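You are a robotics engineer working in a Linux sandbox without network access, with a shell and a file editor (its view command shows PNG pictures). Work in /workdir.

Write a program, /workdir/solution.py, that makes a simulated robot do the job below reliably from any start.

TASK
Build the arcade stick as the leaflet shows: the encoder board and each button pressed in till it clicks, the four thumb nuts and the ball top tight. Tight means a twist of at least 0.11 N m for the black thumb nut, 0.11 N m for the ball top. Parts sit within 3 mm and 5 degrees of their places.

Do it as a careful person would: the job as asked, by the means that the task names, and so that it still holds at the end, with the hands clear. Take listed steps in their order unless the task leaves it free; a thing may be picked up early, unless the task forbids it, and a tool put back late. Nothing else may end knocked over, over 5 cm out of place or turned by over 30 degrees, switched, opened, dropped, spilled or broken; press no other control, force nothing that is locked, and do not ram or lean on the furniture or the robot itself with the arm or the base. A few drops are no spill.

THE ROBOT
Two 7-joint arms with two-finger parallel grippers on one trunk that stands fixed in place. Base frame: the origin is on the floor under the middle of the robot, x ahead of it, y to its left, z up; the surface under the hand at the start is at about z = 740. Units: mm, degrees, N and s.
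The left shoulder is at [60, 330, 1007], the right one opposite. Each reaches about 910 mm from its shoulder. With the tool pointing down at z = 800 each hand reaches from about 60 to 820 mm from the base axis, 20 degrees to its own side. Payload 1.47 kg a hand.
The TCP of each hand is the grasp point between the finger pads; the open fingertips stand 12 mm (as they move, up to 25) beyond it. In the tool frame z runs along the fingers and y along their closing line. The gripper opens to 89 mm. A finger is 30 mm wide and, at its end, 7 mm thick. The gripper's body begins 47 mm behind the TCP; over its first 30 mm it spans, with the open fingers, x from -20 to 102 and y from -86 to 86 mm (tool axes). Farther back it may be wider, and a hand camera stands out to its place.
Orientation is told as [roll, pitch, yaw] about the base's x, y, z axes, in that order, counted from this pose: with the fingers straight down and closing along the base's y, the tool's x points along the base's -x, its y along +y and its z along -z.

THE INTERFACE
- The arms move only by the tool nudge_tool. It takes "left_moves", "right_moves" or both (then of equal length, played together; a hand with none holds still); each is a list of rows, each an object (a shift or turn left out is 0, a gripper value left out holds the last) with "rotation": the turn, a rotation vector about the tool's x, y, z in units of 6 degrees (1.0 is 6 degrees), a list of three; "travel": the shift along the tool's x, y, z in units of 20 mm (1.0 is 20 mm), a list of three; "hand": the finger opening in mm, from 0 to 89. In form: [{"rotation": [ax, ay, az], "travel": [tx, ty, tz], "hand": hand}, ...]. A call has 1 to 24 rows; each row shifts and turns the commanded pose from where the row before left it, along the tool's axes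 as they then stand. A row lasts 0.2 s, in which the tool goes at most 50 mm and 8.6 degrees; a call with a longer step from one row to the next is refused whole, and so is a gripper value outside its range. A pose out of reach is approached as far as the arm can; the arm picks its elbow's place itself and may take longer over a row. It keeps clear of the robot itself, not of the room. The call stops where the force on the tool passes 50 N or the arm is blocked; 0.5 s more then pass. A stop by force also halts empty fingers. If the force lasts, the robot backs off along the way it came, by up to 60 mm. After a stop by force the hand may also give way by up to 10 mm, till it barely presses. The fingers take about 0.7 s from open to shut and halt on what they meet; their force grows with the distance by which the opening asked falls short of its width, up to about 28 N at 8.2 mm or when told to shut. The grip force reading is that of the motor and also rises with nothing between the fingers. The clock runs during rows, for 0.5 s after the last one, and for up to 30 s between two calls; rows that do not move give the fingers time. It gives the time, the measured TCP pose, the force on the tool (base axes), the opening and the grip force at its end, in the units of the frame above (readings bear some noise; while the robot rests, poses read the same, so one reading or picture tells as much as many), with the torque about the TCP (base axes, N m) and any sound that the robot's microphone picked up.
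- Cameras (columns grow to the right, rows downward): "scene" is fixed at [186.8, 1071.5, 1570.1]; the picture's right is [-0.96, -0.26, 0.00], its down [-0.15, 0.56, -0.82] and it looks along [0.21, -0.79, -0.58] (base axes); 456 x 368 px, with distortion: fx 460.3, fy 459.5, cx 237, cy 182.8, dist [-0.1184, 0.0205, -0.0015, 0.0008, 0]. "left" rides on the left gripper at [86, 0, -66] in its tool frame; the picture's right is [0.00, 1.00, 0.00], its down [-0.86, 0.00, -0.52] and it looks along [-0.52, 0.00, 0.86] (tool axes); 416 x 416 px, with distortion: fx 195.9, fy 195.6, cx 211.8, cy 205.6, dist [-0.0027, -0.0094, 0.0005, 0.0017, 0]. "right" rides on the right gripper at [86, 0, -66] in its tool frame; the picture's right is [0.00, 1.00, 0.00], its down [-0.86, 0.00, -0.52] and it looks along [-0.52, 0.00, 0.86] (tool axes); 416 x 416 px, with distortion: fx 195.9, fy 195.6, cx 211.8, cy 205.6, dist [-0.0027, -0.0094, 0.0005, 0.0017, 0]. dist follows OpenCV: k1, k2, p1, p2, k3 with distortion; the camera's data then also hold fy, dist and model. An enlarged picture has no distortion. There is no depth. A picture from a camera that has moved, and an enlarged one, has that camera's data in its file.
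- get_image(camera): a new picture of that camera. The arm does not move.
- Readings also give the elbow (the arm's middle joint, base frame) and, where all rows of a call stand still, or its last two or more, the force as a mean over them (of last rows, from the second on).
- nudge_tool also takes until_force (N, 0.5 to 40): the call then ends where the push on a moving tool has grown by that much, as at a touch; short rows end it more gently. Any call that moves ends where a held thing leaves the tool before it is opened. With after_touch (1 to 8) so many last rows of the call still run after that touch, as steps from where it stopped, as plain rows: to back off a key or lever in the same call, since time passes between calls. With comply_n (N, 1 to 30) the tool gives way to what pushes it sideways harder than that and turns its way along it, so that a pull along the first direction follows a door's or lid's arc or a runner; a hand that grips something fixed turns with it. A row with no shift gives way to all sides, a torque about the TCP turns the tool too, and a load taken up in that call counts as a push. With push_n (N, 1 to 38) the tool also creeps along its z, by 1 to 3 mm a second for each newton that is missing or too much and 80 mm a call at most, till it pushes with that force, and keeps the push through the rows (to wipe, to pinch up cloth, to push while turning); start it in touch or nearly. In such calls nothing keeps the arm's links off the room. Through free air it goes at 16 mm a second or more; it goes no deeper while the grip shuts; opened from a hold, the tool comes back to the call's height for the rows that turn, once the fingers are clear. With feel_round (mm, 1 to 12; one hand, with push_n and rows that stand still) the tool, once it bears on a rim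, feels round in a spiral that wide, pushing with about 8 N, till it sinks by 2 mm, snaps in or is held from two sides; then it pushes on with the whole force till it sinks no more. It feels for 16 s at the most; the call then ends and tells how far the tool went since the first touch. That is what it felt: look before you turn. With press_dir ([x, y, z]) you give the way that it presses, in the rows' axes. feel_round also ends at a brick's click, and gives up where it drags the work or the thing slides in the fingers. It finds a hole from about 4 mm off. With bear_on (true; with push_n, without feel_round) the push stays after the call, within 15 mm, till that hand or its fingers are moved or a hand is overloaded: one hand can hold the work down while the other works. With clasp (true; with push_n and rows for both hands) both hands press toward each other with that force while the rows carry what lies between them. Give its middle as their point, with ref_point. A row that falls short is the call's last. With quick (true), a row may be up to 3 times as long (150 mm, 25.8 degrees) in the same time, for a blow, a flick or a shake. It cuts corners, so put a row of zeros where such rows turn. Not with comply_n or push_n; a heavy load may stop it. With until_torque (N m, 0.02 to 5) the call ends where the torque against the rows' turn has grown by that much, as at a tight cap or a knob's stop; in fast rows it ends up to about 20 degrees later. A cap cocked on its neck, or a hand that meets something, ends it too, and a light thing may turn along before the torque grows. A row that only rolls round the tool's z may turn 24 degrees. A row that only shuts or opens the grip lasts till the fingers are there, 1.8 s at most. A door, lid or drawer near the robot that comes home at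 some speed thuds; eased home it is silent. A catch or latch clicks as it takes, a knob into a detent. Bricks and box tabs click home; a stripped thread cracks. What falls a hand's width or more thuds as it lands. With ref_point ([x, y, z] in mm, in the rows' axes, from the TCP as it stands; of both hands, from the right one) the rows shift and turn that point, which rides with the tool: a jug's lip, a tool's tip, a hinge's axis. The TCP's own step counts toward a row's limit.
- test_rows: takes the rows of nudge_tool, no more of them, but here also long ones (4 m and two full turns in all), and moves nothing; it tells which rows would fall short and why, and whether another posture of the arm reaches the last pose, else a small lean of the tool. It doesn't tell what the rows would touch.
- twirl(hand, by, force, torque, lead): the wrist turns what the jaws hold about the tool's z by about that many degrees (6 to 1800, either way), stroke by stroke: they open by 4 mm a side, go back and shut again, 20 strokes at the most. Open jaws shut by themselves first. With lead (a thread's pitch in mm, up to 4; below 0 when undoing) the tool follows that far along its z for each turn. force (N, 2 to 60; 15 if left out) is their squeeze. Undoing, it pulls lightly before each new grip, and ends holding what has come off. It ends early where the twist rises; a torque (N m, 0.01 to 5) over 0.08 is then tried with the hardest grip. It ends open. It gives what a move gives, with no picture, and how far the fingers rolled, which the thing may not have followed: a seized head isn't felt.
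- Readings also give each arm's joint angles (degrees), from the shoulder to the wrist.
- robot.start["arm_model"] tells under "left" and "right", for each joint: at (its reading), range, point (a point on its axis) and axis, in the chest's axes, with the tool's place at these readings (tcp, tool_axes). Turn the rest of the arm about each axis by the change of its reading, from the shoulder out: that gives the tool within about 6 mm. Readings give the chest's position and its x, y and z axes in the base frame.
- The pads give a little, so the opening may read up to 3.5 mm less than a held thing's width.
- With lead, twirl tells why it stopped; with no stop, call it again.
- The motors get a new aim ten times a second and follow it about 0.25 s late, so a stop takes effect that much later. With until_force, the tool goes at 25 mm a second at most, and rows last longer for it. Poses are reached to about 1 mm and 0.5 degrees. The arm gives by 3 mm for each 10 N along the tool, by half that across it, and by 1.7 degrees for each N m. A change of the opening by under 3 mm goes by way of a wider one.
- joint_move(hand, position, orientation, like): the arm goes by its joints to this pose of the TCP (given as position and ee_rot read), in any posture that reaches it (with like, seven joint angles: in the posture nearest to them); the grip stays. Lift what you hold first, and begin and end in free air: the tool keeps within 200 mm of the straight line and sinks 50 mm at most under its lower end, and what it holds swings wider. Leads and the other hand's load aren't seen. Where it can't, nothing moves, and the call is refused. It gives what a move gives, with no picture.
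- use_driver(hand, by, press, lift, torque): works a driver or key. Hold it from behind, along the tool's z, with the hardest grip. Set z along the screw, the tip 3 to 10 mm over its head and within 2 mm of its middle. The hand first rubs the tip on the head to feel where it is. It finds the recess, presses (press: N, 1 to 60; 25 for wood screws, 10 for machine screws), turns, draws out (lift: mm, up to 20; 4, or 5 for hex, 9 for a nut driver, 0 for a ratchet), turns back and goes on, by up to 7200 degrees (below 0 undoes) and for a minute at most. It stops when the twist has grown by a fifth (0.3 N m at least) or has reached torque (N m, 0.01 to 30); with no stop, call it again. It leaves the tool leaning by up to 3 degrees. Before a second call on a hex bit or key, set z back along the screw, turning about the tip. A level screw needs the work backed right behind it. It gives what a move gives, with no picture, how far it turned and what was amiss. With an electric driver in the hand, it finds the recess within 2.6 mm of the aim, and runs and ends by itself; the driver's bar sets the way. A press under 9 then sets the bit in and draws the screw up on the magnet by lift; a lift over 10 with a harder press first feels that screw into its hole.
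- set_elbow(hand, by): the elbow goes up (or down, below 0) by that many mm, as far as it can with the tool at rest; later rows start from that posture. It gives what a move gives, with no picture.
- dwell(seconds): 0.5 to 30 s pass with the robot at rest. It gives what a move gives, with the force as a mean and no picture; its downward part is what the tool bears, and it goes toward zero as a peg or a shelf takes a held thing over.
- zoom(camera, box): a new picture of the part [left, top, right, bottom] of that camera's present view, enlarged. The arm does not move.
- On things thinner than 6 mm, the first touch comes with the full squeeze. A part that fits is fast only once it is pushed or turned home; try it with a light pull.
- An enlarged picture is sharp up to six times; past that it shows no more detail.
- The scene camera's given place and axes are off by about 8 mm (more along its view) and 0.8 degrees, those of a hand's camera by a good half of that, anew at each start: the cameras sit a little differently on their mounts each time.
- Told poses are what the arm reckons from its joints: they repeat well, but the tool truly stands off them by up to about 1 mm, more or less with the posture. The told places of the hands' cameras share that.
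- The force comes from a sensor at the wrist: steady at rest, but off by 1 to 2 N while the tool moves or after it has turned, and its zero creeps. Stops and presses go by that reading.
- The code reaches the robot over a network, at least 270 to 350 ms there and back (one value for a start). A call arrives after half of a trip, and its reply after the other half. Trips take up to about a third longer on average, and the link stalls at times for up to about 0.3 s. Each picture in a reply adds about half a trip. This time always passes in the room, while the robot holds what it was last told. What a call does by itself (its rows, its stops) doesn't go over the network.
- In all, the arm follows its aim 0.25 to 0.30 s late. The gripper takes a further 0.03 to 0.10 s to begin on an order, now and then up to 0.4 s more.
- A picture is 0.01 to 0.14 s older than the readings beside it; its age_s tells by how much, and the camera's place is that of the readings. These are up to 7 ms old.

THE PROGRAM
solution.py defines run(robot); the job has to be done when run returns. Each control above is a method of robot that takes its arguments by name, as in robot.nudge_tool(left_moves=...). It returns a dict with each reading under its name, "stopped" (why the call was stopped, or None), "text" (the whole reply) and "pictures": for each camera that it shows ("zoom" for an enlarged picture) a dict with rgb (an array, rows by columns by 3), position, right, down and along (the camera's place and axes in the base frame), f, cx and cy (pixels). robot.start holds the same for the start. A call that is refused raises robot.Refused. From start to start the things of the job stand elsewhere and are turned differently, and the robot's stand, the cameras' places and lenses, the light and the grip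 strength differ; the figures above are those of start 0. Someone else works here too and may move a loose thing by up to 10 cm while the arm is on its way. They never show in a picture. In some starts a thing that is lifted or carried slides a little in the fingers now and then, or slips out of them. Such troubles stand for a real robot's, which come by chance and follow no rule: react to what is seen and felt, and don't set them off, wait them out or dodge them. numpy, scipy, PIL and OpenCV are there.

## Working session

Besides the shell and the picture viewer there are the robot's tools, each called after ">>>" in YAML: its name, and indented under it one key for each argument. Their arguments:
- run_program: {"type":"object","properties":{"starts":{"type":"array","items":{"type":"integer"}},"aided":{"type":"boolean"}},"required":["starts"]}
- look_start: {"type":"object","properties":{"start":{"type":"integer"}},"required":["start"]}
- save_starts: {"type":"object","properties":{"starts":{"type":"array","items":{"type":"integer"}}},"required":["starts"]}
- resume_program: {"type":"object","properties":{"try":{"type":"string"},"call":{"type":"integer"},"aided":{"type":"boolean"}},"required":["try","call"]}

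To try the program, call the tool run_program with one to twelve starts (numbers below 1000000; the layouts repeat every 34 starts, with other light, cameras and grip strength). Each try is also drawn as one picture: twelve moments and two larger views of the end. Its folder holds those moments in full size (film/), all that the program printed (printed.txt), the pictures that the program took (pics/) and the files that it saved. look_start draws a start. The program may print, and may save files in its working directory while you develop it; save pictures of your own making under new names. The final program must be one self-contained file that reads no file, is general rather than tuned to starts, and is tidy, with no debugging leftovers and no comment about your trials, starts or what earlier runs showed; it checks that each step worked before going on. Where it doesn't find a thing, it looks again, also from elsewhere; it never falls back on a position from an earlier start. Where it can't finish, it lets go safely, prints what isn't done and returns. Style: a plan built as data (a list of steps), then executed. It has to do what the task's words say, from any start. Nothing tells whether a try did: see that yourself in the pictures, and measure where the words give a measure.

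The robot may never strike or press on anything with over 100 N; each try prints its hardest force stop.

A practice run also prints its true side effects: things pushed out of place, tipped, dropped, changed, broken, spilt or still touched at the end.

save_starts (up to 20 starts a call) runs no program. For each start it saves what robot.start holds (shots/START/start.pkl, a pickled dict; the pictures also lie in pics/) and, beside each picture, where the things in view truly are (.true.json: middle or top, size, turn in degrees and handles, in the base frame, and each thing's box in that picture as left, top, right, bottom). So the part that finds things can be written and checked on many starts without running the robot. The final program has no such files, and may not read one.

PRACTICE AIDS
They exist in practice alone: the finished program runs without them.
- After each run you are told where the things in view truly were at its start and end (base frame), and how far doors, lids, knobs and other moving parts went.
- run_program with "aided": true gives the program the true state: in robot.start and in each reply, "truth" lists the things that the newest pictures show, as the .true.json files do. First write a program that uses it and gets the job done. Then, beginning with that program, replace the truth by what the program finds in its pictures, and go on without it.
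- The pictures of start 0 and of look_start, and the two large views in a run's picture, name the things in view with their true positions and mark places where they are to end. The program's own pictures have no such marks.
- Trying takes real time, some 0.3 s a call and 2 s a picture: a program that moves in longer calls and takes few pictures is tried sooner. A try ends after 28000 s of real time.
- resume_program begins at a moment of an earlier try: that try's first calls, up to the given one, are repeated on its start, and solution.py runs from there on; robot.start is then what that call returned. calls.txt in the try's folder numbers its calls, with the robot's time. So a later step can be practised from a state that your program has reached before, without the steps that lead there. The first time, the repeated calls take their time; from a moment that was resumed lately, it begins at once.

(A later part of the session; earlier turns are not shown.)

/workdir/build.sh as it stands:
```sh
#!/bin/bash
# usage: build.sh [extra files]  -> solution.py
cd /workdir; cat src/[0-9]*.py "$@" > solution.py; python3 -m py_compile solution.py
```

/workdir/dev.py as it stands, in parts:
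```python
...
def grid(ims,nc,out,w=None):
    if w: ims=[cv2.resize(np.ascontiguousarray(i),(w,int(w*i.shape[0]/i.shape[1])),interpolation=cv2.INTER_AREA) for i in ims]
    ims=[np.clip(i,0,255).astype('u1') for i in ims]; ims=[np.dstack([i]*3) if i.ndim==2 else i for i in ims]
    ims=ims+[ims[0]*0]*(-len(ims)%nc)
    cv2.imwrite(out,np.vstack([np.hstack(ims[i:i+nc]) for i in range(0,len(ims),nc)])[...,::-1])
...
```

```bash
cd /workdir && cat src/00_head.py src/05_kit.py src/10_geom.py src/20_view.py src/25_find.py
```

```text
"""Builds the arcade stick kit with the two-armed robot."""
import itertools
from dataclasses import dataclass, field, replace

import cv2
import numpy as np
from scipy.optimize import least_squares
from scipy.spatial.transform import Rotation

# ---------------------------------------------------------------- the kit (mm)
# The case's frame lies in the middle of its rim, with y toward the lever's end.
# The panel's frame lies on its top face and has the case's axes once it is fitted.

CASE_HALF = (85.0, 130.0)
CASE_HEIGHT = 54.0
MAT_THICKNESS = 11.0

# ---------------------------------------------------------------- geometry

X, Y, Z = np.eye(3)
TOOL_DOWN = np.diag([-1.0, 1.0, -1.0])


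def vec(*values):
    return np.array(values, float)


def norm(v):
    return np.linalg.norm(v, axis=-1)


def unit(v):
    return v / np.maximum(np.linalg.norm(v, axis=-1, keepdims=True), 1e-9)


def turn(rotvec):
    """Rotation matrix of a rotation vector in degrees."""
    return cv2.Rodrigues(np.radians(np.asarray(rotvec, float)))[0]


def turn_of(matrix):
    return Rotation.from_matrix(matrix).as_rotvec(degrees=True)


def angle(a, b):
    return np.degrees(np.arccos(np.clip(unit(a) @ unit(b), -1, 1)))


def swing(a, b):
    """The least rotation that takes the direction a to b."""
    axis = np.cross(a, b)
    if norm(axis) < 1e-6:
        axis = np.cross(a, Y if abs(unit(a)[1]) < 0.9 else X)
    return turn(unit(axis) * angle(a, b))


def heading(v):
    return np.degrees(np.arctan2(v[1], v[0]))


def wrap(degrees, period=360):
    return (degrees + period / 2) % period - period / 2


def down(yaw, lean=0.0):
    """Tool axes with the fingers down; a lean above 0 lifts the camera's side."""
    return turn(Z * yaw) @ TOOL_DOWN @ turn(Y * lean)


@dataclass(eq=False)
class Pose:
    p: np.ndarray
    R: np.ndarray = field(default_factory=lambda: np.eye(3))

    def __call__(self, points):
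        return np.asarray(points, float) @ self.R.T + self.p

    def __matmul__(self, other):
        return Pose(self(other.p), self.R @ other.R)

    def __add__(self, shift):
        return Pose(self.p + shift, self.R)

    @property
    def inv(self):
        return Pose(-self.R.T @ self.p, self.R.T)

    @property
    def axis(self):
        return self.R[:, 2]

    @property
    def yaw(self):
        return wrap(heading(self.R[:, 1]) - 90)

    def varied(self, change):
        """Shifted by change[:3] and turned about its own origin by change[3:]."""
        return Pose(self.p + change[:3], turn(change[3:]) @ self.R)

    def turned(self, rotation, pivot):
        return Pose(pivot + rotation @ (self.p - pivot), rotation @ self.R)


def circle(x, y, z, radius, bright, count=40):
    """Edge samples (point, tangent, polarity); bright is 1 outside, -1 inside, 0 either."""
    a = np.arange(count) * 2 * np.pi / count
    c, s, one = np.cos(a), np.sin(a), np.ones(count)
    return np.column_stack([x + radius * c, y + radius * s, z * one, -s, c, 0 * one, bright * one])


def corners(half_x, half_y, z=0.0):
    return vec([half_x, half_y, z], [-half_x, half_y, z], [-half_x, -half_y, z], [half_x, -half_y, z])


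def rectangle(x, y, z, half_x, half_y, bright, count=20, trim=2.0):
    """Edge samples of a level rectangle, as for a circle, without its corners."""
    ends = corners(half_x, half_y) + [x, y, z]
    return np.array([[*(a + unit(b - a) * s), *unit(b - a), bright]
                     for a, b in zip(ends, np.roll(ends, -1, 0))
                     for s in np.linspace(trim, norm(b - a) - trim, count)])


def placed(edges, pose):
    return np.column_stack([pose(edges[:, :3]), edges[:, 3:6] @ pose.R.T, edges[:, 6:]])


# ---------------------------------------------------------------- pictures

CAMERA = Pose(vec(86, 0, -66), vec([0, -0.8559, -0.5171], [1, 0, 0], [0, -0.5171, 0.8559]))


def sample(image, uv):
    """Image values at pixel places of any shape (..., 2)."""
    flat = uv.reshape(-1, uv.shape[-2], 2).astype(np.float32)
    out = cv2.remap(image, flat, None, cv2.INTER_LINEAR, borderMode=cv2.BORDER_REPLICATE)
    return out.reshape(uv.shape[:-1] + image.shape[2:])


class View:
    """An undistorted picture with its camera's pose."""

    def __init__(self, picture, tool, opening, mount):
        self.rgb = cv2.GaussianBlur(np.asarray(picture["rgb"], np.float32), (0, 0), 0.7)
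        self.gray = self.rgb.mean(axis=2)
        self.size = vec(*self.gray.shape[::-1])
        self.told_f, self.centre = picture["f"], vec(picture["cx"], picture["cy"])
        self.tool, self.opening = tool, opening
        self.set_mount(mount)

    def set_mount(self, mount):
        self.pose = self.tool @ CAMERA.varied(mount[:6])
        self.f = self.told_f * (1 + mount[6] / 100)

    def project(self, points):
        local = (points - self.pose.p) @ self.pose.R
        return local[..., :2] / np.maximum(local[..., 2:], 1.0) * self.f + self.centre

    def ray(self, uv):
        xy = (np.asarray(uv, float) - self.centre) / self.f
        return unit(np.concatenate([xy, np.ones_like(xy[..., :1])], -1) @ self.pose.R.T)

    def on_level(self, uv, z):
        ray = self.ray(uv)
        return self.pose.p + ray * (z - self.pose.p[2]) / ray[..., 2:]

    def scale(self, point):
        """Pixels to a mm at that point."""
        return self.f / max((point - self.pose.p) @ self.pose.axis, 1.0)

    def inside(self, uv, margin=2):
        return ((uv > margin) & (uv < self.size - 1 - margin)).all(-1)


def match_edges(view, edges, reach, image=None, least=2.0):
    """Seeks each edge sample within reach pixels: its place, its normal, and if it is seen."""
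    uv = view.project(edges[:, :3])
    along = unit(view.project(edges[:, :3] + 0.1 * edges[:, 3:6]) - uv)
    normal = np.column_stack([-along[:, 1], along[:, 0]])
    steps = np.arange(-round(reach * 2) - 2, round(reach * 2) + 3) / 2
    profile = sample(view.gray if image is None else image, uv[:, None] + normal[:, None] * steps[:, None])
    slope = profile[:, 2:] - profile[:, :-2]
    slope = np.where(edges[:, 6:7] == 0, np.abs(slope), slope * edges[:, 6:7])
    before, here, after, steps = slope[:, :-2], slope[:, 1:-1], slope[:, 2:], steps[2:-2]
    merit = np.where((here >= before) & (here > after), here, 0) * (1 - 0.5 * (steps / (reach + 0.5)) ** 2)
    rows, best = np.arange(len(uv)), merit.argmax(1)
    a, b, c = before[rows, best], here[rows, best], after[rows, best]
    offset = steps[best] + np.clip(0.25 * (c - a) / np.maximum(2 * b - a - c, 1e-6), -0.5, 0.5)
    return uv + normal * offset[:, None], normal, (merit[rows, best] > least) & view.inside(uv)


# ---------------------------------------------------------------- the case

RIM = rectangle(0, 0, 0, *CASE_HALF, 1, 50, 12)
MAT_TINT = np.float32([-2.5, 1.5, 1.5])


def level_grid(low, high, z, pitch):
    xs, ys = np.arange(low[0], high[0], pitch), np.arange(low[1], high[1], pitch)
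    return np.dstack(np.meshgrid(xs, ys, [z], indexing="ij"))


def faces_camera(view, edges, up=Z):
    """Whether the upright wall under each edge sample is turned toward the camera."""
    return ((view.pose.p - edges[:, :3]) * np.cross(edges[:, 3:6], up)).sum(1) > -2


def search_level(view, edges, z, image, yaws, pitch=3.0):
    """The level pose at height z at which the edge samples match the picture best, and its score."""
    low, high = view.pose.p - 420, view.pose.p + 420
    uv = view.project(level_grid(low, high, z, pitch))
    top = cv2.GaussianBlur(sample(image, uv), (0, 0), 1.0)
    slope = np.dstack(np.gradient(top)) * view.inside(uv)[..., None]
    slope /= norm(slope)[..., None] + 3
    half, best = int(norm(edges[:, :2]).max() / pitch) + 2, (-1.0, None)
    for yaw in yaws:
        turned = placed(edges, Pose(np.zeros(3), turn(Z * yaw)))
        kernel = np.zeros((2 * half + 1, 2 * half + 1, 2), np.float32)
        cells = np.round(turned[:, :2] / pitch).astype(int) + half
        np.add.at(kernel, (cells[:, 0], cells[:, 1]), np.cross(turned[:, 3:6], Z)[:, :2] * turned[:, 6:7])
        score = cv2.matchTemplate(slope.astype(np.float32), kernel, cv2.TM_CCORR) / len(edges)
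        if score.max() > best[0]:
            cell = np.array(np.unravel_index(score.argmax(), score.shape)) + half
            best = (score.max(), Pose(vec(*(low[:2] + cell * pitch), z), turn(Z * yaw)))
    return best[1], best[0]


def calibrate(views, case):
    """The camera's mount and the case's pose that best explain the rim in all views."""
    def moved(x):
        return case.varied(np.r_[x[7:10], 0, 0, x[10]])

    def misses(x):
        rim = moved(x)(RIM[:, :3])
        out = [x[:7] * [0.05, 0.05, 0.05, 0.5, 0.5, 0.5, 5]]
        for view, (found, normal, seen) in zip(views, matches):
            view.set_mount(x[:7])
            out.append(((view.project(rim) - found) * normal).sum(1)[seen])
        return np.concatenate(out)

    x = np.zeros(11)
    for reach in (16, 10, 5, 2, 2):
        edges, matches = placed(RIM, moved(x)), []
        for view in views:
            view.set_mount(x[:7])
            found, normal, seen = match_edges(view, edges, reach, view.rgb @ MAT_TINT if reach > 2 else None, 4)
            matches.append((found, normal, seen & ~faces_camera(view, edges)))
        x = least_squares(misses, x, loss="cauchy", f_scale=reach / 3).x
    return x[:7], moved(x), np.mean(np.abs(misses(x)) < 0.7)
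```

```bash
cd /workdir && cat src/40_arm.py src/45_room.py x_data.py dev.py
```

```text
# ---------------------------------------------------------------- arms

JOINT_LOW = vec(-170, -63, -170, 28, -160, -85, -171)
JOINT_HIGH = vec(170, 110, 170, 177.5, 160, 170, 171)


class Trouble(Exception):
    """Something did not go as it should; the step may be tried again."""


def fingertip(opening):
    """How far the fingertips stand beyond the TCP: they swing on their links."""
    return np.sqrt(54.7 ** 2 - (opening / 2 - 9.5) ** 2) - 29.5


class Chain:
    """An arm's kinematics, with the elbow kept in an upright plane."""

    def __init__(self, model, chest):
        self.at, self.points, self.axes = vec(*model["at"]), chest(model["point"]), unit(model["axis"] @ chest.R.T)
        self.tool = chest @ Pose(vec(*model["tcp"]), vec(*model["tool_axes"]).T)
        self.shoulder = self.points[0]

    def forward(self, joints):
        link, points, axes = Pose(np.zeros(3)), [], []
        for point, axis, change in zip(self.points, self.axes, joints - self.at):
            points.append(link(point))
            axes.append(link.R @ axis)
            link = link @ Pose(np.zeros(3)).turned(turn(axis * change), point)
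        return link @ self.tool, np.array(points), np.array(axes)

    def solve(self, pose):
        """Joint angles that reach the pose with room to spare, or None."""
        if norm(pose(Z * -247) - self.shoulder) > 718:
            return None
        bearing, sense, free = heading(pose(Z * -247) - self.shoulder), np.sign(self.axes[0, 2]), [0, 1, 3, 4, 5, 6]
        joints = vec(sense * bearing, 10, 0, 120, 0, 50, sense * (180 - (pose.yaw - bearing) % 360))
        for _ in range(25):
            tool, points, axes = self.forward(joints)
            miss = np.r_[(pose.p - tool.p) / 300, cv2.Rodrigues(pose.R @ tool.R.T)[0].ravel()]
            if np.abs(miss).max() < 1e-3:
                joints[6] = wrap(joints[6])
                return joints if ((joints > JOINT_LOW) & (joints < JOINT_HIGH)).all() else None
            jacobian = np.vstack([np.cross(axes, tool.p - points).T / 300, axes.T])[:, free]
            step = np.degrees(np.linalg.solve(jacobian.T @ jacobian + 1e-3 * np.eye(6), jacobian.T @ miss))
            joints[free] += step * min(1, 25 / np.abs(step).max())
        return None


class Arm:
    """One arm with its gripper and camera."""

    def __init__(self, robot, name):
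        start = robot.start
        self.robot, self.name = robot, name
        self.chain = Chain(start["arm_model"][name], Pose(vec(*start["chest position"]), vec(*start["chest axes"]).T))
        self.side = np.sign(self.chain.shoulder[1])
        self.mount = np.zeros(7)
        self.camera_bias = np.zeros(6)
        self.note(start)
        self.aim = self.pose

    def note(self, reply):
        def reading(key):
            return np.array(reply[f"{self.name}_{key}"], float)
        attitude = Rotation.from_euler("xyz", reading("ee_rot"), degrees=True).as_matrix()
        self.pose = Pose(reading("position"), attitude @ TOOL_DOWN)
        self.force, self.torque = reading("wrist_force"), reading("wrist_torque")
        self.opening, self.joints = float(reading("gripper_width")), reading("joint angles")
        self.stopped, self.text = reply["stopped"], reply["text"]

    def call(self, control, aim=None, **arguments):
        try:
            self.note(getattr(self.robot, control)(**arguments))
        except self.robot.Refused as refusal:
            raise Trouble(f"{control} was refused: {refusal}") from None
        self.aim = self.pose if aim is None or self.stopped or norm(aim.p - self.pose.p) > 12 else aim

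    def play(self, rows, aim=None, **options):
        self.call("nudge_tool", aim, **{f"{self.name}_moves": rows}, **options)

    def move(self, *poses, step=45.0, swing_step=8.0, opening=None, **options):
        """Goes through the poses on straight lines; tells whether nothing stopped it."""
        path = [self.aim]
        for pose in poses:
            start, rotation = path[-1], turn_of(pose.R @ path[-1].R.T)
            count = int(max(1, np.ceil(norm(pose.p - start.p) / step), np.ceil(norm(rotation) / swing_step)))
            path += [start.varied(np.r_[pose.p - start.p, rotation] * k / count) for k in range(1, count + 1)]
        grip = {} if opening is None else {"hand": float(opening)}
        for first in range(0, len(path) - 1, 24):
            part = path[first:first + 25]
            changes = [a.inv @ b for a, b in zip(part, part[1:])]
            self.play([{"travel": (c.p / 20).tolist(), "rotation": (turn_of(c.R) / 6).tolist(), **grip}
                       for c in changes], part[-1], **options)
            if self.stopped:
                return False
        return True

    def swing_to(self, pose):
        """Goes by the joints, through free air."""
        joints = self.chain.solve(pose)
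        if joints is None:
            raise Trouble("a pose is out of reach")
        orientation = Rotation.from_matrix(pose.R @ TOOL_DOWN).as_euler("xyz", degrees=True)
        self.call("joint_move", pose, hand=self.name, position=pose.p.tolist(),
                  orientation=orientation.tolist(), like=joints.tolist())

    def grip(self, opening):
        self.play([{"hand": float(np.clip(opening, 0, 89))}], self.aim)

    def rest(self, seconds=0.5):
        self.call("dwell", self.aim, seconds=seconds)

    def effort(self, *poses):
        """How far the joints must go to the first of the poses; None if one cannot be reached."""
        way = []
        for pose in poses:
            joints = self.chain.solve(pose)
            if joints is None or (way and np.abs(joints - way[-1]).max() > 100):
                return None
            way.append(joints)
        return np.abs(way[0] - self.joints).max()

    def look(self, point=None, width=0.0):
        """A picture that many mm wide round the point, or of all that the fingers leave free."""
        lens = self.robot.start["pictures"][self.name]
        side = lens["rgb"].shape[1]
        middle, half = vec(side / 2, 0), side * (width or 0.28)
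        if point is not None:
            local = (self.pose @ CAMERA.varied(self.mount[:6])).inv(point)
            half = np.clip(width / 2 * lens["f"] / local[2], side / 13, side / 2)
            middle = local[:2] / local[2] * lens["f"] + [lens["cx"], lens["cy"]]
        half = int(half)
        u, v = (int(value) for value in np.clip(middle, half, side - half))
        picture = self.robot.zoom(camera=self.name, box=[u - half, v - half, u + half, v + half])["pictures"]["zoom"]
        axes = Rotation.from_matrix(np.column_stack([picture["right"], picture["down"], picture["along"]]))
        tool = Pose(vec(*picture["position"]), axes.as_matrix()) @ CAMERA.inv
        return View(picture, tool.varied(-self.camera_bias), self.opening, self.mount)


# ---------------------------------------------------------------- keeping clear

@dataclass(eq=False)
class Block:
    """An obstacle that stands on the table: a rounded box up to the height of its pose."""
    pose: Pose
    half: tuple = (0.0, 0.0)
    radius: float = 0.0

    def distance(self, points):
        local = self.pose.inv(points)
        beyond = np.abs(local[..., :2]) - self.half
        aside = norm(np.maximum(beyond, 0)) + np.minimum(beyond.max(-1), 0) - self.radius
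        above = local[..., 2]
        return np.where((aside > 0) & (above > 0), np.hypot(aside, above), np.maximum(aside, above))


def hand_points(opening):
    """Points on the outside of the fingers, and on the rest of the hand, in the tool frame."""
    half, tip = opening / 2, fingertip(opening)

    def mirrored(xs, ys, zs):
        return [(x, s * y, z) for x in xs for y in ys for z in zs for s in (-1, 1)]
    fingers = (mirrored((-15.7, -10, -5, 0, 5, 10, 15.7), (half, half + 6.5), (tip,))
               + mirrored((-15.7, 15.7), (half, half + 6.5), (tip - 12, tip - 25, tip - 38))
               + mirrored((-8, 0, 8), (half + 12.5,), (tip - 7, tip - 22, tip - 38)))
    body = (mirrored((-15, 15), (half + 18,), (tip - 42,)) + mirrored((-7, 7), (half + 32, half + 47), (tip - 55,))
            + mirrored((-30, -15, 0, 15, 30), (8, 24, 46), (-47,)) + mirrored((-64, -48), (6, 18), (-78,))
            + mirrored((70, 86, 102), (6, 17), (-56,)) + mirrored((112,), (17,), (-85,))
            + mirrored((-64, 45), (35,), (-130, -250)))
    return np.array(fingers, float), np.array(body, float)


def clearance(blocks, pose, opening):
    """The least gap between the hand and the blocks; all but the fingers count as 6 mm larger."""
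    fingers, body = hand_points(opening)
    points, margin = pose(np.vstack([fingers, body])), np.r_[np.zeros(len(fingers)), np.full(len(body), 6.0)]
    near = [b for b in blocks if norm((b.pose.p - pose.p)[:2]) - norm(b.half) - b.radius < 250]
    return min([(b.distance(points) - margin).min() for b in near], default=99.0)

import pickle
def run(robot):
    out={}; log=open('log.txt','w')
    L,R=Arm(robot,'left'),Arm(robot,'right'); truth=robot.start['truth']; out['truth']=truth
    oz=robot.zoom; last={}
    def zoom(**kw):
        r=oz(**kw); last['p']=r['pictures']['zoom']; return r
    class P:
        def __getattr__(s,k): return zoom if k=='zoom' else getattr(robot,k)
    L.robot=R.robot=P()
    def shot(a,name,*args):
        v=a.look(*args); out[name]=dict(last['p'],arm=a.name,tcp=(a.pose.p,a.pose.R),opening=a.opening); return v
    def park(a): a.swing_to(Pose(vec(380,a.side*470,1040),down(180)))
    blocks=[]
    def vantage(a,point,height,slant=0,leans=(13,0,25,-10),yaws=range(0,360,30),low=870):
        best=None
        for lean in leans:
            for yaw in yaws:
                Rm=down(yaw,lean); pose=Pose(point+Z*height-turn(Z*yaw)@X*slant-Rm@CAMERA.p,Rm)
                if clearance(blocks,pose,a.opening)<15 or pose(Z*15)[2]<low-20: continue
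                e=a.effort(pose)
                if e is not None and (best is None or e<best[0]): best=(e,pose)
            if best: a.swing_to(best[1]); return True
        print('no vantage',a.name,point,height,slant,file=log); return False
    park(R)
    vantage(L,vec(460,90,805),315,yaws=[180]); v=shot(L,'over',None,0.5)
    case,sc=search_level(v,RIM,805,v.rgb@MAT_TINT,np.arange(-90,90,3))
    blocks+=[Block(Pose(case.p+[145+k*20+200,50,-54+(k+1)*25]),(200,250)) for k in range(10)]
    blocks+=[Block(Pose(a.chain.shoulder+Z*70),radius=70) for a in (L,R)]
    reds=[]
    for a in (L,R):
        vs=[]; b=heading(case.p-a.chain.shoulder); diffs=[]
        for i,(yaw,lean,h,sl) in enumerate([(180,13,260,0),(120,30,250,-30),(45,13,260,0),(240,0,260,30),(315,13,260,0)]):
            if vantage(a,case.p,h,sl,[lean,lean+10,lean-10],[b+yaw]) or vantage(a,case.p,h,sl,[lean],[b+yaw+np.sign(180-yaw)*45]):
                vs.append(shot(a,f'{a.name}_cal{i}',case.p,340)); p0=a.pose; a.rest()
                print(a.name,'cam-tcp',(vs[-1].tool.p-p0.p).round(2),(vs[-1].tool.p-a.pose.p).round(2),a.force,file=log)
        a.mount,c,q=calibrate(vs,case); out[a.name]=(a.mount,c.p,c.R,q)
        shot(a,a.name+'_fingers',a.pose(Z*10),150)
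        e=c([-83,a.side*30,0]); pose=Pose(e+Z*(fingertip(0)+10),down(180))
        a.grip(0); a.swing_to(pose+Z*80); a.move(pose); f0=a.force; a.move(pose+Z*-18,step=1,until_force=3)
        print(a.name,'mount',a.mount.round(2),'case',c.p.round(2),round(c.yaw,2),round(q,2),'touch',a.pose(Z*fingertip(0))[2].round(2),f0,a.force,file=log)
        out[a.name+'_touch']=a.pose(Z*fingertip(0))[2]
        a.move(pose+Z*100,opening=60)
        for i,(x,y) in enumerate([(125,-30),(125,250),(-115,250),(-115,-30)] if a is L else [(125,-290),(-115,-290)]):
            if vantage(a,c([x,y,-54]),340,leans=(13,5,-5,22)):
                v=shot(a,f'{a.name}_sur{i}')
                r,g,bl=v.rgb.transpose(2,0,1); n,lab,st,cen=cv2.connectedComponentsWithStats(((r>1.7*g)&(r>1.7*bl)&(r>50)).astype('u1'))
                for k in range(1,n):
                    p=v.on_level(cen[k],768)
                    if 400<st[k,4]/v.scale(p)**2<2000 and p[0]<720 and all(norm(p-q)>20 for q in reds): reds.append(p)
        todo=[(t['name'].split()[-1],np.array(t['centre'])) for t in truth if t['name']!='large button' or t['tilt'] or t['centre'][2]<760]
        todo=[(n,p) for n,p in todo if (p[1]>0)==(a is L)]
        if a is R: todo+=[('red',p) for p in reds if all(norm((p-t['centre'])[:2])>15 for t in truth)]
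        else: todo+=[('seat',c([0,78,-45])),('socket',c([0,-42,-45]))]
        k=0
        while todo:
            n,p=todo.pop(int(np.argmin([norm(q-a.pose.p) for _,q in todo]))); k+=1
            w={'panel':330,'board':150,'unit':150}.get(n,110); p0=vec(p[0],p[1],751)
            if vantage(a,p0,300 if n=='panel' else 215): shot(a,f'{a.name}_{n}_{k}_top',p,w); out[f'{a.name}_{n}_{k}_top']['at']=p
            if vantage(a,p0,260 if n=='panel' else 205,135,(0,-10,10)): shot(a,f'{a.name}_{n}_{k}_obl',p,w); out[f'{a.name}_{n}_{k}_obl']['at']=p
            if a.stopped: print('STOP',a.stopped,a.joints,file=log)
        park(a); pickle.dump(out,open('data.pkl','wb'))
import glob,pickle,sys
for _f in sorted(glob.glob('/workdir/src/[0-9]*.py')): exec(compile(open(_f).read(),_f,'exec'))
def rot(e): return Rotation.from_euler('xyz',e,degrees=True).as_matrix()@TOOL_DOWN
def campose(p):
    u,_,vt=np.linalg.svd(np.array([p['right'],p['down'],p['along']]).T); return Pose(np.array(p['position']),u@vt)
def grid(ims,nc,out,w=None):
    if w: ims=[cv2.resize(np.ascontiguousarray(i),(w,int(w*i.shape[0]/i.shape[1])),interpolation=cv2.INTER_AREA) for i in ims]
    ims=[np.clip(i,0,255).astype('u1') for i in ims]; ims=[np.dstack([i]*3) if i.ndim==2 else i for i in ims]
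    ims=ims+[ims[0]*0]*(-len(ims)%nc)
    cv2.imwrite(out,np.vstack([np.hstack(ims[i:i+nc]) for i in range(0,len(ims),nc)])[...,::-1])
def draw(view,pts,k=2,col=(255,0,255),im=None):
    if im is None: im=cv2.resize(np.clip(view.rgb,0,255).astype('u1'),None,fx=k,fy=k,interpolation=cv2.INTER_CUBIC)
    for u,v in view.project(np.asarray(pts)[:,:3]):
        if abs(u)<2e3 and abs(v)<2e3: cv2.circle(im,(int(((u+.5)*k-.5)*16),int(((v+.5)*k-.5)*16)),14,col,-1,cv2.LINE_AA,4)
    return im
np.set_printoptions(precision=2,suppress=True,linewidth=170)
```

```bash
cd /workdir && ./build.sh x_data.py && wc -l solution.py
```

```text
492 solution.py
```

View /workdir/start0/pics/000_scene.png

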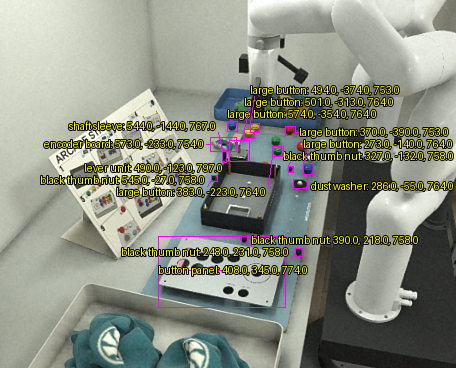

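>>> run_program:
  starts: [28,7]
  aided: true

```text
start 28: the program ran to its end; ended at 181 s after 115 calls; force stops 0; side effects: none; picture: runs/008_start28/film.png
truly, at the start (base frame, mm): lever unit middle [510.0, -159.0, 797.0], turned 87.0 degrees; button panel middle [408.0, 395.0, 774.0], turned 0.0 degrees; shaft sleeve middle [220.0, 70.0, 747.0], turned 91.0 degrees; dust washer middle [286.0, -5.0, 764.0], turned -90.0 degrees; encoder board middle [594.0, -303.0, 750.0], turned -141.0 degrees; black thumb nut middle [223.0, 312.0, 747.0], turned -83.0 degrees; black thumb nut middle [387.0, 286.0, 758.0], turned -120.0 degrees; black thumb nut middle [558.0, 204.0, 758.0], turned 78.0 degrees; black thumb nut middle [288.0, -109.0, 758.0], turned -105.0 degrees; large button middle [376.0, -124.0, 764.0], turned -67.0 degrees; large button middle [594.0, -139.0, 753.0], turned 20.0 degrees; large button middle [328.0, -264.0, 764.0], turned 5.0 degrees; large button middle [339.0, -210.0, 764.0], turned -99.0 degrees; large button middle [508.0, -352.0, 753.0], turned -36.0 degrees; large button middle [249.0, 211.0, 764.0], turned 106.0 degrees; large button middle [449.0, -136.0, 764.0], turned -162.0 degrees
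truly, at the end (base frame, mm): lever unit middle [510.0, -159.0, 797.0], turned 87.0 degrees; button panel middle [408.0, 395.0, 774.0], turned 0.0 degrees; shaft sleeve middle [220.0, 70.0, 747.0], turned 91.0 degrees; dust washer middle [286.0, -5.0, 764.0], turned -90.0 degrees; encoder board middle [594.0, -303.0, 750.0], turned -141.0 degrees; black thumb nut middle [223.0, 312.0, 747.0], turned -83.0 degrees; black thumb nut middle [387.0, 286.0, 758.0], turned -120.0 degrees; black thumb nut middle [558.0, 204.0, 758.0], turned 78.0 degrees; black thumb nut middle [288.0, -109.0, 758.0], turned -105.0 degrees; large button middle [376.0, -124.0, 764.0], turned -67.0 degrees; large button middle [594.0, -139.0, 753.0], turned 20.0 degrees; large button middle [328.0, -264.0, 764.0], turned 5.0 degrees; large button middle [339.0, -210.0, 764.0], turned -99.0 degrees; large button middle [508.0, -352.0, 753.0], turned -36.0 degrees; large button middle [249.0, 211.0, 764.0], turned 106.0 degrees; large button middle [449.0, -136.0, 764.0], turned -162.0 degrees

start 7: the program ran to its end; ended at 190 s after 123 calls; force stops 0; side effects: none; picture: runs/008_start7/film.png
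truly, at the start (base frame, mm): lever unit middle [520.0, -175.0, 797.0], turned -62.0 degrees; button panel middle [408.0, 345.0, 774.0], turned 0.0 degrees; shaft sleeve middle [320.0, 176.0, 767.0], turned -134.0 degrees; dust washer middle [286.0, -55.0, 764.0], turned -90.0 degrees; encoder board middle [536.0, -275.0, 765.0], turned -90.0 degrees; black thumb nut middle [320.0, 234.0, 758.0], turned 172.0 degrees; black thumb nut middle [224.0, -78.0, 747.0], turned 140.0 degrees; black thumb nut middle [243.0, 245.0, 758.0], turned -67.0 degrees; black thumb nut middle [252.0, 128.0, 758.0], turned 109.0 degrees; large button middle [397.0, -375.0, 753.0], turned -31.0 degrees; large button middle [547.0, -394.0, 753.0], turned 78.0 degrees; large button middle [399.0, -177.0, 764.0], turned 15.0 degrees; large button middle [461.0, -250.0, 764.0], turned -19.0 degrees; large button middle [620.0, -328.0, 753.0], turned 85.0 degrees; large button middle [621.0, -227.0, 753.0], turned 81.0 degrees; large button middle [247.0, -331.0, 764.0], turned 156.0 degrees
truly, at the end (base frame, mm): lever unit middle [520.0, -175.0, 797.0], turned -62.0 degrees; button panel middle [408.0, 345.0, 774.0], turned 0.0 degrees; shaft sleeve middle [320.0, 176.0, 767.0], turned -134.0 degrees; dust washer middle [286.0, -55.0, 764.0], turned -90.0 degrees; encoder board middle [536.0, -275.0, 765.0], turned -90.0 degrees; black thumb nut middle [320.0, 234.0, 758.0], turned 172.0 degrees; black thumb nut middle [224.0, -78.0, 747.0], turned 140.0 degrees; black thumb nut middle [243.0, 245.0, 758.0], turned -67.0 degrees; black thumb nut middle [252.0, 128.0, 758.0], turned 109.0 degrees; large button middle [397.0, -375.0, 753.0], turned -31.0 degrees; large button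 middle [547.0, -394.0, 753.0], turned 78.0 degrees; large button middle [399.0, -177.0, 764.0], turned 15.0 degrees; large button middle [461.0, -250.0, 764.0], turned -19.0 degrees; large button middle [620.0, -328.0, 753.0], turned 85.0 degrees; large button middle [621.0, -227.0, 753.0], turned 81.0 degrees; large button middle [247.0, -331.0, 764.0], turned 156.0 degrees
```

```bash
cd /workdir; cat runs/008_start28/log.txt runs/008_start7/log.txt; cat > /tmp/v.py <<'E'
from dev import *
d=pickle.load(open(sys.argv[1]+'/data.pkl','rb'))
ks=[k for k in d if isinstance(d[k],dict) and 'rgb' in d[k] and any(s in k for s in sys.argv[2].split(','))]
print(ks)
grid([d[k]['rgb'] for k in ks],int(sys.argv[3]),'my/v.png',int(sys.argv[4]))
E
python3 /tmp/v.py runs/008_start7 sur,fingers,over 3 416
```

```text
left cam-tcp [-0.16  0.32 -0.04] [-0.06  0.22  0.26] [-2.3  0.3  0.9]
left cam-tcp [-0.45  0.04  0.6 ] [-0.35  0.04  0.4 ] [-1.8  0.6  0.7]
left cam-tcp [-1.5  -0.03 -0.27] [-0.7   0.37 -0.17] [-0.6  0.   0.8]
left cam-tcp [-0.28  0.28  0.21] [-0.28  0.28  0.21] [-1.3  0.7  1.5]
left cam-tcp [-0.9   0.83 -0.07] [-0.7   0.73 -0.17] [-1.2 -0.1  1. ]
left mount [-0.72 -1.32 -0.96  0.07  0.14 -0.15 -0.  ] case [432.54 105.55 805.06] 0.19 0.99 touch 805.83 [-1.4  0.7  1.5] [-0.2 -0.2 -0.2]
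right cam-tcp [-1.16  0.89  0.6 ] [-1.16  0.89  0.6 ] [ 0.7  0.6 -1.5]
right cam-tcp [-1.04  0.66  0.34] [-1.14  0.86  0.24] [ 0.7  0.9 -0.8]
right cam-tcp [-0.29 -0.06  0.74] [-0.79  0.14  0.64] [ 0.5  0.8 -1. ]
right cam-tcp [-1.26  0.84  0.55] [-1.36  0.94  0.55] [ 0.6 -0.1 -0.8]
right cam-tcp [-1.41  0.5   0.93] [-1.51  0.5   0.53] [0.4 0.1 0.5]
right mount [-0.23  1.01  4.7   0.31 -0.33 -0.11  0.09] case [431.8  106.24 805.09] 0.04 0.98 touch 806.13 [ 0.7  1.2 -0.9] [ 0.1 -0.4  0.7]
left cam-tcp [ 0.45 -0.6   0.92] [ 0.15 -0.3   0.42] [-0.4  1.4 -0.7]
left cam-tcp [-0.12 -0.69  0.  ] [-0.02 -0.59 -0.1 ] [-0.1  0.9 -0.5]
left cam-tcp [-0.88 -0.11 -0.29] [-0.58 -0.21  0.01] [ 0.1 -0.2  0.4]
left cam-tcp [ 0.4  -0.42 -0.24] [ 0.3  -0.32 -0.24] [-0.6  1.5 -0.7]
left cam-tcp [-0.13 -0.13  0.22] [-0.03 -0.13  0.12] [-0.6  1.1 -0.4]
left mount [-1.7  -1.81  1.    0.44  0.18 -0.3  -0.01] case [433.09  54.64 804.69] 0.08 1.0 touch 806.23 [-0.7  0.9 -0.8] [-0.3  0.5  0.2]
right cam-tcp [ 0.35 -1.24  0.82] [ 0.05 -0.74  0.62] [ 0.5 -0.3  0. ]
right cam-tcp [ 0.43 -1.4   0.79] [ 0.23 -1.2   0.79] [ 0.6 -0.5  0.5]
right cam-tcp [ 0.1  -1.59  0.68] [ 0.1  -1.49  0.58] [ 0.4 -0.7  0.2]
right cam-tcp [-0.25 -0.45  0.48] [-0.35 -0.45  0.58] [0.3 0.1 0.1]
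right cam-tcp [-0.26 -1.03  0.35] [-0.16 -0.93  0.35] [-0.2  0.3  0.3]
right mount [ 2.05  0.52  1.93 -0.05 -0.35  0.48  0.23] case [432.93  53.94 805.03] -0.12 0.98 touch 806.03 [ 0.5 -0.1 -0.6] [0.3 0.2 0.3]
['over', 'left_fingers', 'left_sur0', 'left_sur1', 'left_sur2', 'left_sur3', 'right_fingers', 'right_sur0', 'right_sur1']
```

View /workdir/my/v.png

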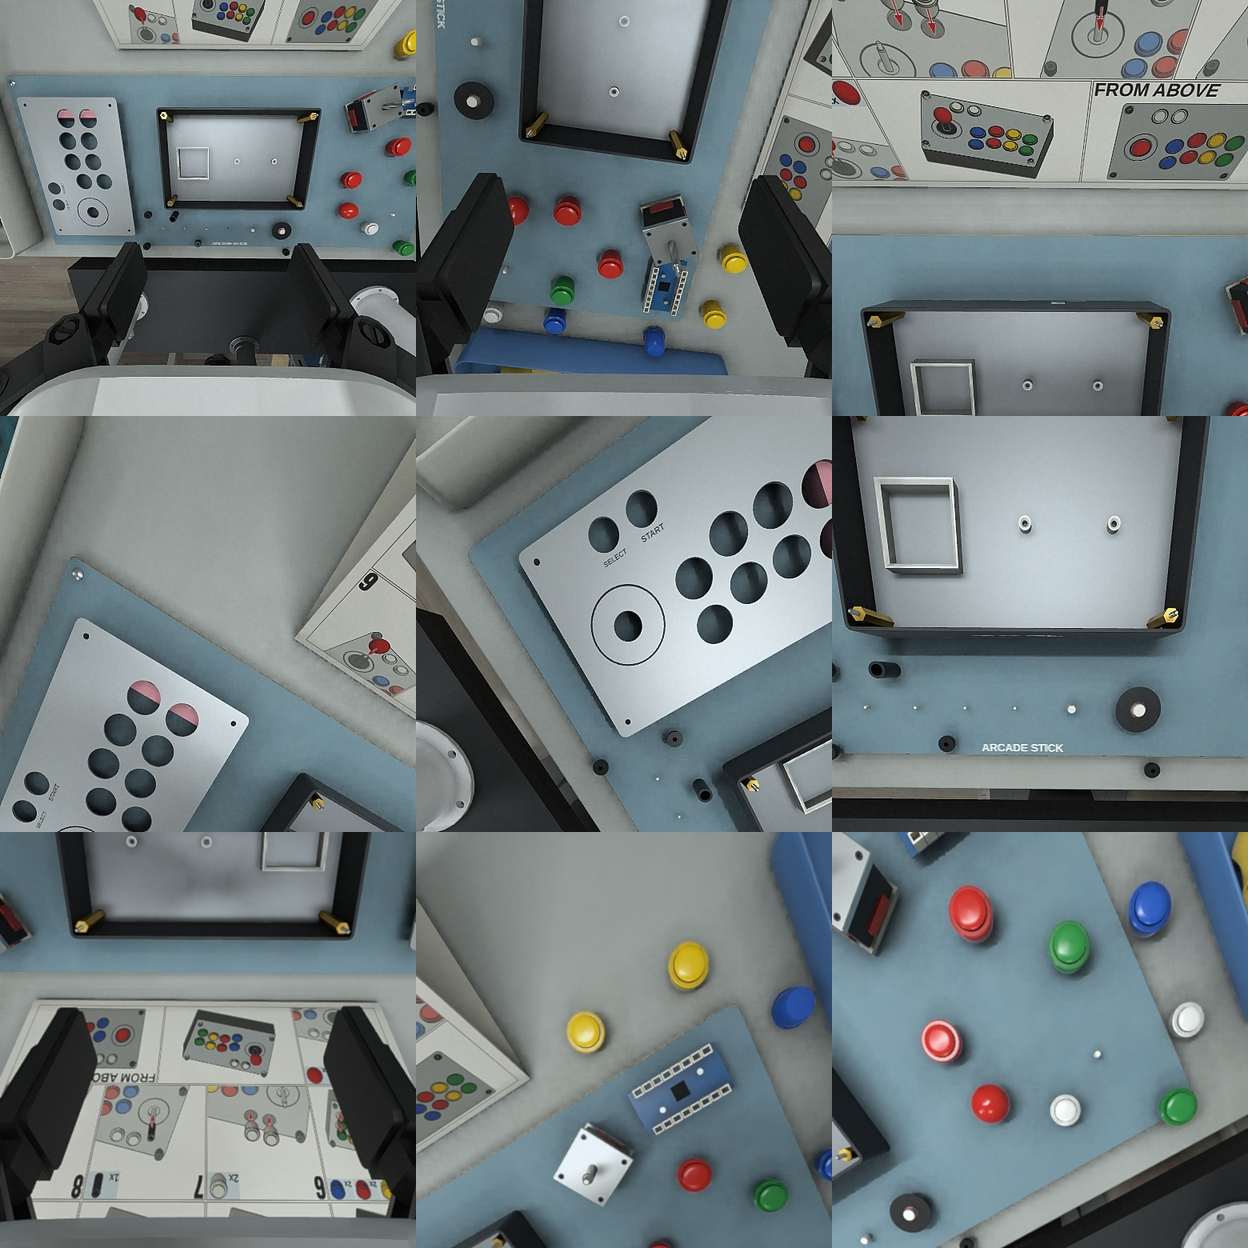

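```bash
cd /workdir && python3 /tmp/v.py runs/008_start7 top,obl 6 260
```

```text
['left_nut_1_top', 'left_nut_1_obl', 'left_sleeve_2_top', 'left_sleeve_2_obl', 'left_nut_3_top', 'left_nut_3_obl', 'left_panel_4_top', 'left_panel_4_obl', 'left_nut_5_top', 'left_nut_5_obl', 'left_seat_6_top', 'left_seat_6_obl', 'left_socket_7_top', 'left_socket_7_obl', 'right_red_1_top', 'right_red_1_obl', 'right_button_2_top', 'right_button_2_obl', 'right_button_3_top', 'right_button_3_obl', 'right_button_4_top', 'right_button_4_obl', 'right_board_5_top', 'right_board_5_obl', 'right_unit_6_top', 'right_unit_6_obl', 'right_button_7_top', 'right_button_7_obl', 'right_washer_8_top', 'right_washer_8_obl', 'right_nut_9_top', 'right_nut_9_obl']
```

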